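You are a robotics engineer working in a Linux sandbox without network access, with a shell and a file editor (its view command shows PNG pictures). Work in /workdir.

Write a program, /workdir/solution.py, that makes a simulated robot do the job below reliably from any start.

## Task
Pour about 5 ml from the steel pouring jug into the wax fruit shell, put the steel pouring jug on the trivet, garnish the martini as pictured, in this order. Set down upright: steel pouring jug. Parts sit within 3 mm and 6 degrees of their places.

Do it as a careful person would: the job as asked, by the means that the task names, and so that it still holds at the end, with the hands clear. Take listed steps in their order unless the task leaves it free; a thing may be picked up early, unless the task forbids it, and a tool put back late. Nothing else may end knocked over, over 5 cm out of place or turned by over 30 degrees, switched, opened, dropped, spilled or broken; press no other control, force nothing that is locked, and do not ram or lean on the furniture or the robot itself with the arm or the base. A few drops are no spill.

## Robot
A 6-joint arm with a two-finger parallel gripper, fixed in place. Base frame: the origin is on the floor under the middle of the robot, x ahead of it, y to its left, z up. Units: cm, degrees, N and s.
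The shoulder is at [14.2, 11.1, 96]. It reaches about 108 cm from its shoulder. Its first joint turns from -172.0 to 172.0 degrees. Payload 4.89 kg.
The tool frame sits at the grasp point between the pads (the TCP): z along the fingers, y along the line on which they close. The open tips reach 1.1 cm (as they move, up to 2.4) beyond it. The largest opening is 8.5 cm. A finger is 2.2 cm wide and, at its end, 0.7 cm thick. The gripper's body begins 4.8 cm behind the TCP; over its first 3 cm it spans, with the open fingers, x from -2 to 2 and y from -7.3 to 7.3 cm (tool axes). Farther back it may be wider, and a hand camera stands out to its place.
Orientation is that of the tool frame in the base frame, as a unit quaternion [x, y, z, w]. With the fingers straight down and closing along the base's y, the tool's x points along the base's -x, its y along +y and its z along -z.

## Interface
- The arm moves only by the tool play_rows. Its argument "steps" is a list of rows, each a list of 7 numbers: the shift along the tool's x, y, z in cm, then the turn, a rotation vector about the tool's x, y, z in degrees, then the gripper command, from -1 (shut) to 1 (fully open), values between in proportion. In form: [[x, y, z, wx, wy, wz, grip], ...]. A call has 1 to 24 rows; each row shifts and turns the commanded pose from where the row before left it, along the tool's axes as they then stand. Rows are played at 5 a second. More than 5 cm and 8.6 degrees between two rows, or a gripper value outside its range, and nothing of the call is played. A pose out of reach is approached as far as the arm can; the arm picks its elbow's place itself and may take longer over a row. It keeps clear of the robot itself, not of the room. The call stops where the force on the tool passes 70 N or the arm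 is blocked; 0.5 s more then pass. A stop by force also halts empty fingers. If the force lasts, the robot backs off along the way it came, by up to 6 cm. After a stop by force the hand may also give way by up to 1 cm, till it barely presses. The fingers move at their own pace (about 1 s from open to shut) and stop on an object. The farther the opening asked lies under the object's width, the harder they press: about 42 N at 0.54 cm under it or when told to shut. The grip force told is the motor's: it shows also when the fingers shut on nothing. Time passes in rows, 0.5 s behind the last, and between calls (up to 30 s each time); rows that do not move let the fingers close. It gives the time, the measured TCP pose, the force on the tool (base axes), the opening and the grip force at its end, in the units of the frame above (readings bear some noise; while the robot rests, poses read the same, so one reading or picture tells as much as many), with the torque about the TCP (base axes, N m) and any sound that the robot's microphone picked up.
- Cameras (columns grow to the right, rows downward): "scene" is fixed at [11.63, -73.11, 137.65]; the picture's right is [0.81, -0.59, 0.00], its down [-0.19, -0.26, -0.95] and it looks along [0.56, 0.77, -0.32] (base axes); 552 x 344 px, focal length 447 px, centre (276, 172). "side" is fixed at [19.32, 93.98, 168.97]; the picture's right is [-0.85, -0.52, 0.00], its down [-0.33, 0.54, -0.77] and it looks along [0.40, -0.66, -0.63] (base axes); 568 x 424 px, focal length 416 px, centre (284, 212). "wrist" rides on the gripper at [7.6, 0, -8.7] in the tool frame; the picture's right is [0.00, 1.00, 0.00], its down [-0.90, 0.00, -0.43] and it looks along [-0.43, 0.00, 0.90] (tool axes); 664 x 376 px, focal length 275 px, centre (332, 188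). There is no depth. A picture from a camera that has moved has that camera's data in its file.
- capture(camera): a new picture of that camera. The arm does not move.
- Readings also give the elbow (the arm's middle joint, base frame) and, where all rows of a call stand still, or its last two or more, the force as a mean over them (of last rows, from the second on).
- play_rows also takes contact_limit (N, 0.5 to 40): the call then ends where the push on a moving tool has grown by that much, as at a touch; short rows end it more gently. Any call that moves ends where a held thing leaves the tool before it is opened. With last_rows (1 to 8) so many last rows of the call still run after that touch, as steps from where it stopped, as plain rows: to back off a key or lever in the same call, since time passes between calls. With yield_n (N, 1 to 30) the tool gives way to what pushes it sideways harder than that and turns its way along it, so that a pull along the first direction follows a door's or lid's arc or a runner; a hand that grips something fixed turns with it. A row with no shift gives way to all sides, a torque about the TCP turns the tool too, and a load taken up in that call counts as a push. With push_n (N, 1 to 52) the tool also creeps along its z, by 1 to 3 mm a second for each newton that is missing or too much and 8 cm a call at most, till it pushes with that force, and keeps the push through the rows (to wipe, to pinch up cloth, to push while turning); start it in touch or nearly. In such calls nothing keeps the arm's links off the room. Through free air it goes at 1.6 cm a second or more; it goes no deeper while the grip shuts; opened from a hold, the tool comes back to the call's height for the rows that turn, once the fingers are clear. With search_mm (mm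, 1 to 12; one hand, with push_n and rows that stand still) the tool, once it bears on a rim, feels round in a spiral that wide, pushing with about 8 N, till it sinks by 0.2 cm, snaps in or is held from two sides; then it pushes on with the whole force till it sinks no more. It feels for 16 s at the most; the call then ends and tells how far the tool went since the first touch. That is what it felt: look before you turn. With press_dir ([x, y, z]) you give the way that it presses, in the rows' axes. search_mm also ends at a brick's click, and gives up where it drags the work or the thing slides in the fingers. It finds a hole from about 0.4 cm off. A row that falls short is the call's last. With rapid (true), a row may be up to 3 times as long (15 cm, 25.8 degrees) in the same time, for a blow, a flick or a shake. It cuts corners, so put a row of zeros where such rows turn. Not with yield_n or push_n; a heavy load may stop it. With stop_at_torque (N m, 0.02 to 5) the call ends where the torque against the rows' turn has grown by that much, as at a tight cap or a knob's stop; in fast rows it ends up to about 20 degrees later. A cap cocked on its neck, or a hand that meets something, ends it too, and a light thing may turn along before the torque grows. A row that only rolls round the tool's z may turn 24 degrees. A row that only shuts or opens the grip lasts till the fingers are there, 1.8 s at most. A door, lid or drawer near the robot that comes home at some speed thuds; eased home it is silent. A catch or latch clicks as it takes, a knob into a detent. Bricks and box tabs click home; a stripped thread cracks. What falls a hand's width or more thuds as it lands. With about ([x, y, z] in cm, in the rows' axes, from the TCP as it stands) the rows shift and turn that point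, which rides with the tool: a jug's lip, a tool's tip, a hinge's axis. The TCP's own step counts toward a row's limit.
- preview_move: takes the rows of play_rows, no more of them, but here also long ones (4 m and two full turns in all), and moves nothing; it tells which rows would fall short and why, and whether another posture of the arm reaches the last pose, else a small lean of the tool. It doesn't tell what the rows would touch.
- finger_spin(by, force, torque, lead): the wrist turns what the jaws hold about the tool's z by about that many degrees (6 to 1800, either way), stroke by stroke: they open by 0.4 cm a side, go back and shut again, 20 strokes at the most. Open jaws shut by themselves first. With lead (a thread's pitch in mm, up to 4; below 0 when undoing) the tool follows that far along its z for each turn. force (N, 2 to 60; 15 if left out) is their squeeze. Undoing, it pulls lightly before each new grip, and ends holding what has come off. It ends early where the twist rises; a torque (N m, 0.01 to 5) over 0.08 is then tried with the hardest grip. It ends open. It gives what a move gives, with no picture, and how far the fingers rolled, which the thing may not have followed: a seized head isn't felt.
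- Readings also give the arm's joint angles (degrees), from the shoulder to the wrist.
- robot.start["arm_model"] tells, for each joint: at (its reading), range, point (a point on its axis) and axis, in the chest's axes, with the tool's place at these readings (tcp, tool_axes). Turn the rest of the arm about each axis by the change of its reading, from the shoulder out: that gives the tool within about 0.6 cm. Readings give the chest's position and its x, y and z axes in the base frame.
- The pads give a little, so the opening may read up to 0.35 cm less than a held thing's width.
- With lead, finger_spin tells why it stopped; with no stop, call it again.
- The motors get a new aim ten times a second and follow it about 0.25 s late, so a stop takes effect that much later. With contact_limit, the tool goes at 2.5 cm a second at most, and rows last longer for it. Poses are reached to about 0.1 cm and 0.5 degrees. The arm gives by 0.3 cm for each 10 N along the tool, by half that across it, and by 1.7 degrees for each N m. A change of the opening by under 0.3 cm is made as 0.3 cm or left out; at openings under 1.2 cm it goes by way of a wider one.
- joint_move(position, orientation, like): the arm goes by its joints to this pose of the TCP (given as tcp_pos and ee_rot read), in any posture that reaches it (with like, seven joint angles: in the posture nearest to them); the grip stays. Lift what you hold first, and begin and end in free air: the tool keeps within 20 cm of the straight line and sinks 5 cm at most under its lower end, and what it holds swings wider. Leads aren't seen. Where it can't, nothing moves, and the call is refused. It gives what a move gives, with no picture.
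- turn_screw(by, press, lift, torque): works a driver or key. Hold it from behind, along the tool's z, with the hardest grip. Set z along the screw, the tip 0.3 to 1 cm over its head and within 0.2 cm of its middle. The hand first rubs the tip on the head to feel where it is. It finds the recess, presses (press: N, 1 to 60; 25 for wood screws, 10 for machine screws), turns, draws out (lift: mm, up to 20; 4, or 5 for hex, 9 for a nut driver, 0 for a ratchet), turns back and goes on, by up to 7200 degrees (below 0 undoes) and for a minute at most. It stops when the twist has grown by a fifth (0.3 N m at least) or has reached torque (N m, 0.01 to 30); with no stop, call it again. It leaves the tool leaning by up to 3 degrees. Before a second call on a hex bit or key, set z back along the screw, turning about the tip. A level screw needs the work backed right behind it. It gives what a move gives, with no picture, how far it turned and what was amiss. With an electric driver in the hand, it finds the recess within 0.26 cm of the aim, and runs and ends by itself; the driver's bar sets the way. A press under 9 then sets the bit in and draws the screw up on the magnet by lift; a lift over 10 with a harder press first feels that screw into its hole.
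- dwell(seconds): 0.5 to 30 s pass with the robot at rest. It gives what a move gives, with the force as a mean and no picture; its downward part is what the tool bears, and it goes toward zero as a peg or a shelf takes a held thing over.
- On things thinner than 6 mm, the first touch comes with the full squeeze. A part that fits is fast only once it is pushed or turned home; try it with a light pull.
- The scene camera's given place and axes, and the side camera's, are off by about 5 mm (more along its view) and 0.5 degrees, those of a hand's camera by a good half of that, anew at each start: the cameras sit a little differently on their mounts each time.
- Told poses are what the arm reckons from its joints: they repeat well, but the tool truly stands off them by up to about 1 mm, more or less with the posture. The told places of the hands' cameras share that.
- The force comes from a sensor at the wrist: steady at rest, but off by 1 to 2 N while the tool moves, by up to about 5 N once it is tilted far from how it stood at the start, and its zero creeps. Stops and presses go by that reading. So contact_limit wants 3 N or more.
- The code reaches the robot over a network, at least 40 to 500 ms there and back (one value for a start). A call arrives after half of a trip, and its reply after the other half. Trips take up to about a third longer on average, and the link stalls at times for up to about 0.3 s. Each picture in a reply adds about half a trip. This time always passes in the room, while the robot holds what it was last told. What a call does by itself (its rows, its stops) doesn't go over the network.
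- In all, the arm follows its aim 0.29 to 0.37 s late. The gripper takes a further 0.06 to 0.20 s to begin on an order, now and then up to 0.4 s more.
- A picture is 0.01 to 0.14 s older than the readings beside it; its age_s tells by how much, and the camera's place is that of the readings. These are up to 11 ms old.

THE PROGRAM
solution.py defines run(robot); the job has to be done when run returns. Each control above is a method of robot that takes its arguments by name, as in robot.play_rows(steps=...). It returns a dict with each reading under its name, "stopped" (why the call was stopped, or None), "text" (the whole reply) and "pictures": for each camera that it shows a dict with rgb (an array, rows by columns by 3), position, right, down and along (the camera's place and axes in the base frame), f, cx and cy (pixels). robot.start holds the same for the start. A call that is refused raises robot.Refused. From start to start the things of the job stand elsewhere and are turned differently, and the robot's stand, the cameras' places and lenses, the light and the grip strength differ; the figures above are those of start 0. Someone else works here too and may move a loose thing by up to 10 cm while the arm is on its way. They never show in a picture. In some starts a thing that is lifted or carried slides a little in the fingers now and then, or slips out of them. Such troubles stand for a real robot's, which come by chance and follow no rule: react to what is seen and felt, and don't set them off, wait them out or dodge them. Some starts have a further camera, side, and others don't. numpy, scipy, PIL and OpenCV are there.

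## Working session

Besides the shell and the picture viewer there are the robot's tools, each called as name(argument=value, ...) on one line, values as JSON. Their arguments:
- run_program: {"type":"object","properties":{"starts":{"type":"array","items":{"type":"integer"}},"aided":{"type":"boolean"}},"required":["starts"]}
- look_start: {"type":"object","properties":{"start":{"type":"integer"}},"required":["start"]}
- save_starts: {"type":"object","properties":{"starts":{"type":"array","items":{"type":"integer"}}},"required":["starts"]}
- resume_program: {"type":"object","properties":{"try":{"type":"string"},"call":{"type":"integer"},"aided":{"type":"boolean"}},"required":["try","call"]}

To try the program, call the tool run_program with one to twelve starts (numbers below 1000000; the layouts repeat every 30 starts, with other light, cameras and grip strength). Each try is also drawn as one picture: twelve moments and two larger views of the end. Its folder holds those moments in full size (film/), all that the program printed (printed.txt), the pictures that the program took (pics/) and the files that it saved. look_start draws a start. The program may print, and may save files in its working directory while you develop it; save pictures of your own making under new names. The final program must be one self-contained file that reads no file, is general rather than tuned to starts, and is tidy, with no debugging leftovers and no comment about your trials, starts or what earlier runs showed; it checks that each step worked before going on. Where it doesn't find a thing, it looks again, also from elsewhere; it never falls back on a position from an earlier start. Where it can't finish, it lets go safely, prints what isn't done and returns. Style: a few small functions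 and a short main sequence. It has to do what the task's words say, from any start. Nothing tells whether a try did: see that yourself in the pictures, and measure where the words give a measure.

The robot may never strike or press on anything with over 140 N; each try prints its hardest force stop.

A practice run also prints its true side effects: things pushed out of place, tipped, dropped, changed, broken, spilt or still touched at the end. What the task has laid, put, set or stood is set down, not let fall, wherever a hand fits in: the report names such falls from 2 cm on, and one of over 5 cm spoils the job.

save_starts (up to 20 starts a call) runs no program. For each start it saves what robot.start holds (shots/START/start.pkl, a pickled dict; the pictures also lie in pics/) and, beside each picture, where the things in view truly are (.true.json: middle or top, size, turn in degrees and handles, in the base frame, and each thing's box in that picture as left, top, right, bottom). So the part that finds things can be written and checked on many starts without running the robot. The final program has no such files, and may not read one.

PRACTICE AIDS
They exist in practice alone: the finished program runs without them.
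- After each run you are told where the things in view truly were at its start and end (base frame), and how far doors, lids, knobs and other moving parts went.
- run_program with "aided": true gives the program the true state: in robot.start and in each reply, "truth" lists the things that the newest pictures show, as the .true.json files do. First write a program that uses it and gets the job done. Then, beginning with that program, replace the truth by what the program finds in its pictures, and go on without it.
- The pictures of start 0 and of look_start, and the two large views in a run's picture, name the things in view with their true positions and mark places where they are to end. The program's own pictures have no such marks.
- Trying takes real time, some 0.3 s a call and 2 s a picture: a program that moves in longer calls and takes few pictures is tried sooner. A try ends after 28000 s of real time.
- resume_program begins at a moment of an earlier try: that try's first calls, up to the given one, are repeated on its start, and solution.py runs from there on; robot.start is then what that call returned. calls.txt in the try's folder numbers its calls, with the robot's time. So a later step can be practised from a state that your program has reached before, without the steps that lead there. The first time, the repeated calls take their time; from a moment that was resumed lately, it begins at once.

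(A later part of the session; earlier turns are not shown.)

```bash
cd /workdir; wc -l src/*.py; cat src/10_geom.py src/20_arm.py src/25_vision.py
```

```text
  102 src/10_geom.py
  110 src/20_arm.py
  186 src/25_vision.py
  216 src/30_things.py
  141 src/40_hand.py
  170 src/50_find.py
  293 src/60_place.py
  113 src/70_pour.py
   30 src/80_main.py
 1361 total
import contextlib
import copy
import functools
import itertools
from dataclasses import dataclass, replace

import cv2
import numpy as np
from scipy import ndimage, optimize
from scipy.spatial.transform import Rotation

# ---------------------------------------------------------------- geometry (cm, degrees, 4 x 4 poses)

X, Y, Z = np.eye(3)


def unit(v):
    v = np.asarray(v, float)
    return v / np.maximum(np.linalg.norm(v, axis=-1, keepdims=True), 1e-9)


def pose(p=(0, 0, 0), R=np.eye(3)):
    T = np.eye(4)
    T[:3, :3], T[:3, 3] = R, p
    return T


def shift(x=0., y=0., z=0.):
    return pose((x, y, z))


def turn(axis, degrees=1.):
    return pose(R=cv2.Rodrigues(np.radians(np.asarray(axis, float) * degrees))[0])


def nudge(step):
    """The pose of a shift followed by a rotation vector."""
    return pose(step[:3]) @ turn(step[3:6])


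def step_of(T):
    return np.r_[T[:3, 3], Rotation.from_matrix(T[:3, :3]).as_rotvec(degrees=True)]


def inv(T):
    return pose(-T[:3, :3].T @ T[:3, 3], T[:3, :3].T)


def apply(T, points):
    return np.asarray(points, float) @ T[:3, :3].T + T[:3, 3]


def wrap(angle, period=360.):
    return (angle + period / 2) % period - period / 2


def bearing(v):
    return np.degrees(np.arctan2(v[1], v[0]))


def tilt_of(T):
    return np.degrees(np.arccos(np.clip(T[2, 2], -1, 1)))


def ring(radius, z=0., centre=(0, 0), n=48):
    a = np.linspace(0, 2 * np.pi, n, endpoint=False)
    return np.c_[centre[0] + radius * np.cos(a), centre[1] + radius * np.sin(a), np.full(n, z)]


def lathe(*profile, n=32):
    """Rings of the given (radius, z)."""
    return np.vstack([ring(radius, z, n=n) for radius, z in profile])


def block(xs, ys, zs):
    return np.array(list(itertools.product(xs, ys, zs)), float)


def balls(a, b, radius, end_radius=None):
    """A row of spheres (x, y, z, r) from a to b."""
    n = int(np.linalg.norm(np.subtract(b, a)) / max(radius, .5)) + 2
    return np.linspace([*a, radius], [*b, end_radius or radius], n)


def carried(T, spheres):
    return np.c_[apply(T, spheres[:, :3]), spheres[:, 3]]


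def line(A, B, pace=1., extra_turn=0., eased=False):
    """Poses from A to B, one for each row; the turn about the vertical may go the other way round."""
    q = Rotation.from_matrix((B @ inv(A))[:3, :3]).as_quat()
    spin = wrap(2 * np.degrees(np.arctan2(q[2], q[3]))) + extra_turn
    rest = step_of(inv(turn(Z, spin) @ A) @ B)[3:]
    rows = max(np.linalg.norm((B - A)[:3, 3]) / 4.5, np.hypot(spin, np.linalg.norm(rest)) / 7.6) / pace
    shares = np.linspace(0, 1, int(rows * (1.6 if eased else 1)) + 2)[1:]
    return [pose(A[:3, 3] + s * (B - A)[:3, 3], (turn(Z, spin * s) @ A @ turn(rest, s))[:3, :3])
            for s in (np.sin(shares * np.pi / 2) ** 2 if eased else shares)]


def apart(A, B):
    """The distance and the angle between two poses."""
    return np.linalg.norm(step_of(inv(A) @ B).reshape(2, 3), axis=1)


# ---------------------------------------------------------------- the arm's build

SHOULDER, UPPER_ARM, FOREARM, WRIST_SIDE, WRIST_STEP, HAND = np.array([6., 0, 96]), 42.5, 39.2, 13.4, 10., 24.2
JOINT_RANGE = np.array([[-160, -80, 16, -58, 16, -168], [160, 100, 152, 250, 164, 168]])
FULL_OPEN, TABLE = 8.5, 90.
FINGERS_DOWN = turn(Y, 180)


def joints(T):
    """The joint angles for a tool pose, elbow up; None if it is out of reach."""
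    w = T[:3, 3] - HAND * T[:3, 2] - SHOULDER
    if np.hypot(w[0], w[1]) < 22:
        return None
    base = np.arctan2(w[1], w[0]) - np.arcsin(WRIST_SIDE / np.hypot(w[0], w[1]))
    c, s = np.cos(base), np.sin(base)
    x, z, w = np.array([T[:3, 0], T[:3, 2], w]) @ [[c, -s, 0], [s, c, 0], [0, 0, 1]]
    pitch = np.arctan2(-z[0], -z[2])
    u = np.array([np.cos(pitch), 0, -np.sin(pitch)])
    j = w - WRIST_STEP * u
    c = (j[0] ** 2 + j[2] ** 2 - UPPER_ARM ** 2 - FOREARM ** 2) / (2 * UPPER_ARM * FOREARM)
    if abs(c) > 1:
        return None
    elbow = np.arccos(c)
    lift = np.arctan2(j[0], j[2]) - np.arctan2(FOREARM * np.sin(elbow), UPPER_ARM + FOREARM * c)
    roll = np.arctan2(np.linalg.det([x, u, z]), -x @ u)
    q = np.degrees([base, lift, elbow, lift + elbow - pitch, np.arccos(np.clip(z[1], -1, 1)), roll])
    return q if ((q > JOINT_RANGE[0]) & (q < JOINT_RANGE[1])).all() else None


def effort(A, B):
    """How far the joints turn between two tool poses, in whole turns."""
    a, b = joints(A), joints(B)
    return 1. if a is None or b is None else abs(a - b).max() / 360


def links(q):
    """The poses of the elbow and of the first wrist joint."""
    elbow = pose(SHOULDER) @ turn(Z, q[0]) @ turn(Y, q[1]) @ shift(z=UPPER_ARM) @ turn(Y, q[2])
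    return elbow, elbow @ shift(z=FOREARM) @ turn(Y, -q[3])


def tip_reach(opening):
    """How far the finger tips lie beyond the TCP."""
    return np.sqrt(5.7 ** 2 - (opening / 2 - .6) ** 2) - 3.3


FOREARM_BALLS = balls((0, .7, 0), (0, .7, FOREARM), 6.5, 5.5)
WRIST_BALLS = np.vstack([balls((0, -1, 0), (0, WRIST_SIDE, 0), 5.5), balls((-3, WRIST_SIDE, 0), (WRIST_STEP, WRIST_SIDE, 0), 5.3)])
BODY_BALLS = np.vstack([balls((0, 0, -12), (0, 0, -27), 4.4), balls((0, -2, -6.8), (0, 2, -6.8), 2.4),
                        balls((-4.4, 0, -9.9), (-4.4, 0, -11), 2.2), balls((4, 0, -12), (7, 0, -10.5), 1.2),
                        balls((8.2, -.6, -10.1), (8.2, .6, -10.1), 2.3)])


@functools.cache
def hand_balls(opening):
    tip, y = tip_reach(opening), opening / 2
    finger = np.vstack([balls((x, y + .38, tip - .38), (x, y + .55, tip - 3.6), .4, .58) for x in (-.7, .7)] +
                       [balls((x, y + 1.3, tip - 4.6), (x, y * .55 + 3.4, tip - 6.2), 1.3) for x in (-.8, .8)] +
                       [balls((0, y * .55 + 3.6, tip - 6.4), (0, y * .2 + 4.8, -8.6), 1.9)] +
                       [balls((x, y + .8, tip - 4.8), (x, 1.3, -7.5), 1.) for x in (-1, 1)])
    return np.vstack([BODY_BALLS, finger, finger * [1, -1, 1, 1]])


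def slab(half_x, half_y, bottom, top, centre=(0, 0)):
    return [*centre, half_x, half_y, .01, .01, bottom, top]


def cone(bottom_radius, top_radius, bottom, top, centre=(0, 0)):
    return [*centre, 0, 0, bottom_radius, top_radius, bottom, top]


def skin(solids):
    """Points on slabs and cones, as spheres of no size."""
    rings = [(ring(r0 + s * (r1 - r0), z0 + s * (z1 - z0), n=16 if r1 > 1 else 5), a, b, x, y)
             for x, y, a, b, r0, r1, z0, z1 in solids for s in np.linspace(0, 1, int((z1 - z0) / 2.5) + 2)]
    points = np.vstack([p + np.sign(p) * [a, b, 0] + [x, y, 0] for p, a, b, x, y in rings])
    return np.c_[points, np.zeros(len(points))]


class Space:
    """The table and the solids on it, given as (pose, solids) pairs."""

    def __init__(self, placed, table=TABLE):
        self.table = table
        frames = np.array([inv(T @ shift(*solid[:2])) for T, solids in placed for solid in solids]).reshape(-1, 4, 4)
        self.turns, self.shifts = frames[:, :3, :3], frames[:, :3, 3:]
        self.sizes = np.reshape([solid[2:] for _, solids in placed for solid in solids], (-1, 6)).T[:, :, None]

    def gap(self, spheres):
        x, y, z = (self.turns @ spheres[:, :3].T + self.shifts).transpose(1, 0, 2)
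        a, b, r0, r1, z0, z1 = self.sizes
        level, flare = z.clip(z0, z1), (r1 - r0) / (z1 - z0)
        side = (np.hypot((abs(x) - a).clip(0), (abs(y) - b).clip(0)) - r0 - flare * (level - z0)) / np.hypot(1, flare)
        distance = np.hypot(side.clip(0), z - level).min(0, initial=99)
        return (np.minimum(distance, spheres[:, 2] - self.table) - spheres[:, 3]).min()

    def room(self, T, opening, load=np.zeros((0, 4))):
        """How clear of the solids the arm and its load are at a tool pose; -9 if the robot can't take it."""
        q = joints(T)
        if q is None:
            return -9.
        elbow, wrist = links(q)
        hand = carried(T, np.vstack([hand_balls(round(opening, 1)), load]))
        x, y, z = apply(inv(elbow), hand[:, :3]).T
        from_forearm = (np.sqrt(x ** 2 + y ** 2 + (z - z.clip(0, FOREARM)) ** 2) - hand[:, 3]).min()
        if from_forearm < 5.5 or apply(elbow, WRIST_SIDE * Y)[0] < -12:
            return -9.
        return self.gap(np.vstack([carried(elbow, FOREARM_BALLS), carried(wrist, WRIST_BALLS), hand]))


# ---------------------------------------------------------------- pictures and outline fitting

MOUNT = pose((7.62, 0, -8.64), np.array([[0, 1, 0], [-.9028, 0, -.4301], [-.4301, 0, .9028]]).T)
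SHADES = dict(  # weights of the logarithms of red, green and blue
    dark=(-.33, -.33, -.33), light=(.33, .33, .33), pale=(-.6, .1, .9), grey=(-1.1, 0, 1.3), steel=(-1, -.2, .7), black=(-.6, -.3, .3),
    pink=(1.6, -3.4, 1.8), mint=(-1.2, 1.9, -.6), green=(-.9, 1.3, -.4), yellow=(.5, .5, -1), red=(.9, -.9, 0), brown=(.1, -.9, .3),
    blue=(-1, 0, 1), violet=(.3, -1.5, 1.2), straw=(-2.4, 3.3, -.7))


def sample(image, uv):
    """Interpolated picture values at pixel places of any shape."""
    flat = uv.reshape(-1, 2).astype(np.float32)
    padded = np.vstack([flat, np.zeros((512 - len(flat) % 512, 2), np.float32)]).reshape(-1, 512, 2)
    values = cv2.remap(image, padded, None, cv2.INTER_LINEAR, borderMode=cv2.BORDER_REPLICATE)
    return values.reshape(-1, *image.shape[2:])[:len(flat)].reshape(uv.shape[:-1] + image.shape[2:])


def told_tool(picture):
    """The tool pose that goes with a wrist picture."""
    axes = np.array([picture["right"], picture["down"], picture["along"]]).T
    return pose(picture["position"], Rotation.from_matrix(axes).as_matrix()) @ inv(MOUNT)


def finger_pieces(opening):
    """Convex pieces that cover the fingers in a wrist picture."""
    tip, y = tip_reach(opening), opening / 2
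    pad = block((-1.12, 1.12), (y, y + .75), (tip - 3.8, tip))
    back = np.vstack([block((-.8, .8), (y + .7, y + 1.3), (tip - 4, tip - .6)), block((-1, 1), (y, y + 2.4), (tip - 5, tip - 3.8))])
    link = np.vstack([block((-2, 2), (y + .2, y + 2.9), (tip - 5.5, tip - 3.7)), block((-2, 2), (y * .4, y * .5 + 5.2), (-7.4, -6))])
    body = block((-2, 2), (-4, 4), (-7.4, -4.8))
    return [piece * [1, side, 1] for piece in (pad, back, link) for side in (1, -1)] + [body]


class View:
    """A wrist picture, the pose of the tool that took it and the mask of what the hand leaves free."""

    def __init__(self, picture, tool, opening, mount):
        self.tool, self.f, self.centre = tool, picture["f"], np.array([picture["cx"], picture["cy"]]) - .5
        self.log, self.shades, self.floor = np.log(picture["rgb"].astype(np.float32) + 12), {}, 0.
        self.remount(mount)
        self.free = np.pad(np.ones(np.subtract(self.log.shape[:2], 6), np.float32), 3)
        self.free = self.behind(tool, finger_pieces(opening)).free

    def remount(self, mount):
        self.mount, self.camera = mount, self.tool @ mount

    def behind(self, T, pieces):
        """The same view without what some convex pieces hide."""
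        view, cover = copy.copy(self), np.zeros_like(self.free)
        for piece in pieces:
            cv2.fillConvexPoly(cover, cv2.convexHull(self.project(apply(T, piece)).round().astype(np.int32)), 1)
        view.free = self.free * (1 - cv2.dilate(cover, np.ones((5, 5))))
        return view

    def project(self, points, camera=None):
        q = apply(inv(self.camera if camera is None else camera), points)
        return q[..., :2] / np.maximum(q[..., 2:], .5) * self.f + self.centre

    def shade(self, name, blur=.7):
        key = name.strip("±_"), blur
        if key not in self.shades:
            self.shades[key] = cv2.GaussianBlur(self.log @ np.float32(SHADES[key[0]]), None, blur)
        return self.shades[key]


def moved(T, looks):
    return [(shade, [apply(T, piece) for piece in pieces]) for shade, pieces in looks]


def outline(view, T, pieces, spacing, covers):
    """Points (in the thing's frame), outward picture normals and pixels along the outline of a union of convex pieces."""
    hulls, points, normals, owners = [], [], [], []
    for k, piece in enumerate([*pieces, *covers]):
        uv = view.project(apply(T, piece)).astype(np.float32)
        order = cv2.convexHull(uv, returnPoints=False)[:, 0]
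        order = np.r_[order, order[0]]
        sides = np.diff(uv[order], axis=0)
        run = np.r_[0, np.cumsum(np.linalg.norm(sides, axis=1))]
        at = np.linspace(0, run[-1], int(np.clip(run[-1] / spacing, 8, 300)), endpoint=False) + 1e-3
        side_normals = unit(sides[:, ::-1] * [1, -1])
        hulls.append((side_normals, np.sum(side_normals * uv[order[:-1]], 1)))
        points.append(np.array([np.interp(at, run, c) for c in piece[order].T]).T)
        normals.append(side_normals[np.searchsorted(run, at).clip(1, len(sides)) - 1])
        owners.append(np.full(len(at), k))
    points, normals, owners = map(np.concatenate, (points, normals, owners))
    uv = view.project(apply(T, points))
    shown = (owners < len(pieces)) & (apply(T, points)[:, 2] > view.floor)
    for k, (side_normals, offsets) in enumerate(hulls):
        shown &= (owners == k) | ((uv @ side_normals.T - offsets).max(1) > .3)
    return points[shown], normals[shown], uv[shown]


def edges(view, T, looks, spacing=2.5, masked=True):
    """For each look (shade, pieces) of a thing that shows: its number, its shade and its outline.

    A shade with ± may be stronger or weaker than its background; one with _ lies behind the first look."""
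    for k, (shade, pieces) in enumerate(looks):
        found = outline(view, T, pieces, spacing, looks[0][1] * ("_" in shade))
        shown = sample(view.free, found[2]) > (.9 if masked else -1)
        if shown.sum() > 2:
            yield k, shade, *(part[shown] for part in found)


def edge_offsets(view, shade, normals, uv, reach):
    """How far along each normal the nearest strong edge lies, and how clear it is (0 to 1)."""
    steps = np.arange(-reach - 1, reach + 1.01, .5)
    places = uv[:, None] + steps[:, None] * normals[:, None]
    profile = ndimage.uniform_filter1d(sample(view.shade(shade), places), 3, axis=0, mode="nearest")
    drop = (profile[:, :-4] - profile[:, 4:]) * (sample(view.free, places[:, 2:-2]) > .9)
    drop, steps = abs(drop) if "±" in shade else drop, steps[2:-2]
    best = (drop * np.exp(-.5 * (steps / reach) ** 2))[:, 1:-1].argmax(1) + 1
    left, peak, right = (drop[np.arange(len(uv)), best + k] for k in (-1, 0, 1))
    fine = .25 * (right - left) / np.maximum(2 * peak - left - right, 1e-6)
    return steps[best] + fine.clip(-.5, .5), np.clip(peak / .12 - .15, 0, 1) * (abs(fine) < .5)


def motion(project):
    """Pixel motion per unit of each of the six pose steps."""
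    return (np.stack([project(D) for D in SMALL_STEPS], -1) - project(np.eye(4))[..., None]) * 1e2


SMALL_STEPS = [nudge(step) for step in np.eye(6) * 1e-2]


def refine(looks, T, views, slack, reaches=(5, 4, 3, 2, 2), mount_slack=None):
    """Fit a thing's pose to the edges in the views; slack is how far it may move along and about its own axes.

    With mount_slack the views' camera may move on the hand, too. Gives the share of the outline on edges and the pose."""
    start, mount, swell = T, views[0].mount, np.eye(len(looks))
    prior = 1 / np.maximum(np.r_[slack, mount_slack or [0] * 6, [.15] * len(looks)], 1e-4) ** 2
    for reach in reaches:
        rows, found = [], []
        for view in views:
            for k, shade, points, normals, uv in edges(view, T, looks):
                by_thing = motion(lambda D: view.project(apply(T @ D, points)))
                by_mount = motion(lambda D: view.project(apply(T, points), view.tool @ D @ view.mount)) if mount_slack else 0 * by_thing
                rows.append(np.c_[np.einsum("nk,nkj->nj", normals, np.dstack([by_thing, by_mount])), swell[[k] * len(uv)]])
                found.append(edge_offsets(view, shade, normals, uv, reach))
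        if not rows:
            return 0., start
        rows, (offsets, clear) = np.vstack(rows), np.hstack(found)
        so_far = np.r_[step_of(inv(start) @ T), step_of(views[0].mount @ inv(mount)), [0] * len(looks)]
        step = np.zeros(len(prior))
        for scale in reach * np.array([.7, .5, .4, .35, .35]):
            weights = clear / (1 + ((offsets - rows @ step) / scale) ** 2) ** 2
            step = np.linalg.solve(rows.T * weights @ rows + np.diag(prior), rows.T @ (weights * offsets) - prior * so_far)
        T = T @ nudge(step[:6])
        for view in views if mount_slack else ():
            view.remount(nudge(step[6:12]) @ view.mount)
    return np.sum(clear * (abs(offsets - rows @ step) < 1.2)) / (len(clear) + 15), T


def scan(looks, T, views, offsets, blur):
    """Score a pose at each world offset by the edges along its outline. Gives the best score and pose."""
    total, count = np.zeros((2, len(offsets)))
    for view in views:
        if sample(view.free, view.project(apply(T, looks[0][1][0]).mean(0) + offsets)).any() or len(views) < 4:
            for _, shade, points, normals, _ in edges(view, T, looks, 3 * blur, masked=False):
                uv, image = view.project(apply(T, points) + offsets[:, None]), view.shade(shade, blur * .7)
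                drop, seen = sample(image, uv - blur * normals) - sample(image, uv + blur * normals), sample(view.free, uv)
                total += (np.tanh((abs(drop) - .03 if "±" in shade else drop) / .15) * seen).sum(1)
                count += seen.sum(1) * .8 + .2 * len(points)
    scores = total / (count + 15)
    return scores.max(), pose(offsets[scores.argmax()]) @ T


def best(scored, count=1):
    return sorted(scored, key=lambda pair: -pair[0])[:count]


def lattice(reach, step, axes=(X, Y)):
    """Offsets within a reach along some axes."""
    steps = np.array(list(itertools.product(np.arange(-(reach // step), reach // step + 1) * step, repeat=len(axes))))
    return steps[np.linalg.norm(steps, axis=1) <= reach] @ np.array(axes)


def mount_by_pads(view):
    """The camera's place on the hand, from where it sees the open pads."""
    face = np.array([[x * side, 4.29, z] for x, z in ((1.12, -2.7), (1.12, .7), (.79, 1.11)) for side in (1, -1)])
    pad = np.vstack([face, face + [0, .11, 0]])
    looks, bare = [("dark", [pad, pad * [1, -1, 1]])], copy.copy(view)
    bare.free = np.float32(np.indices(view.free.shape)[0] < view.project(apply(view.tool, [1.1, 4.3, -2.1]))[1])
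    guess = scan(looks, view.tool, [bare], lattice(1.1, .15, (X, Y, Z)), 2)[1]
    return inv(refine(looks, guess, [bare], [.3, .3, .3, 0, 0, 0])[1]) @ view.tool @ view.mount
```

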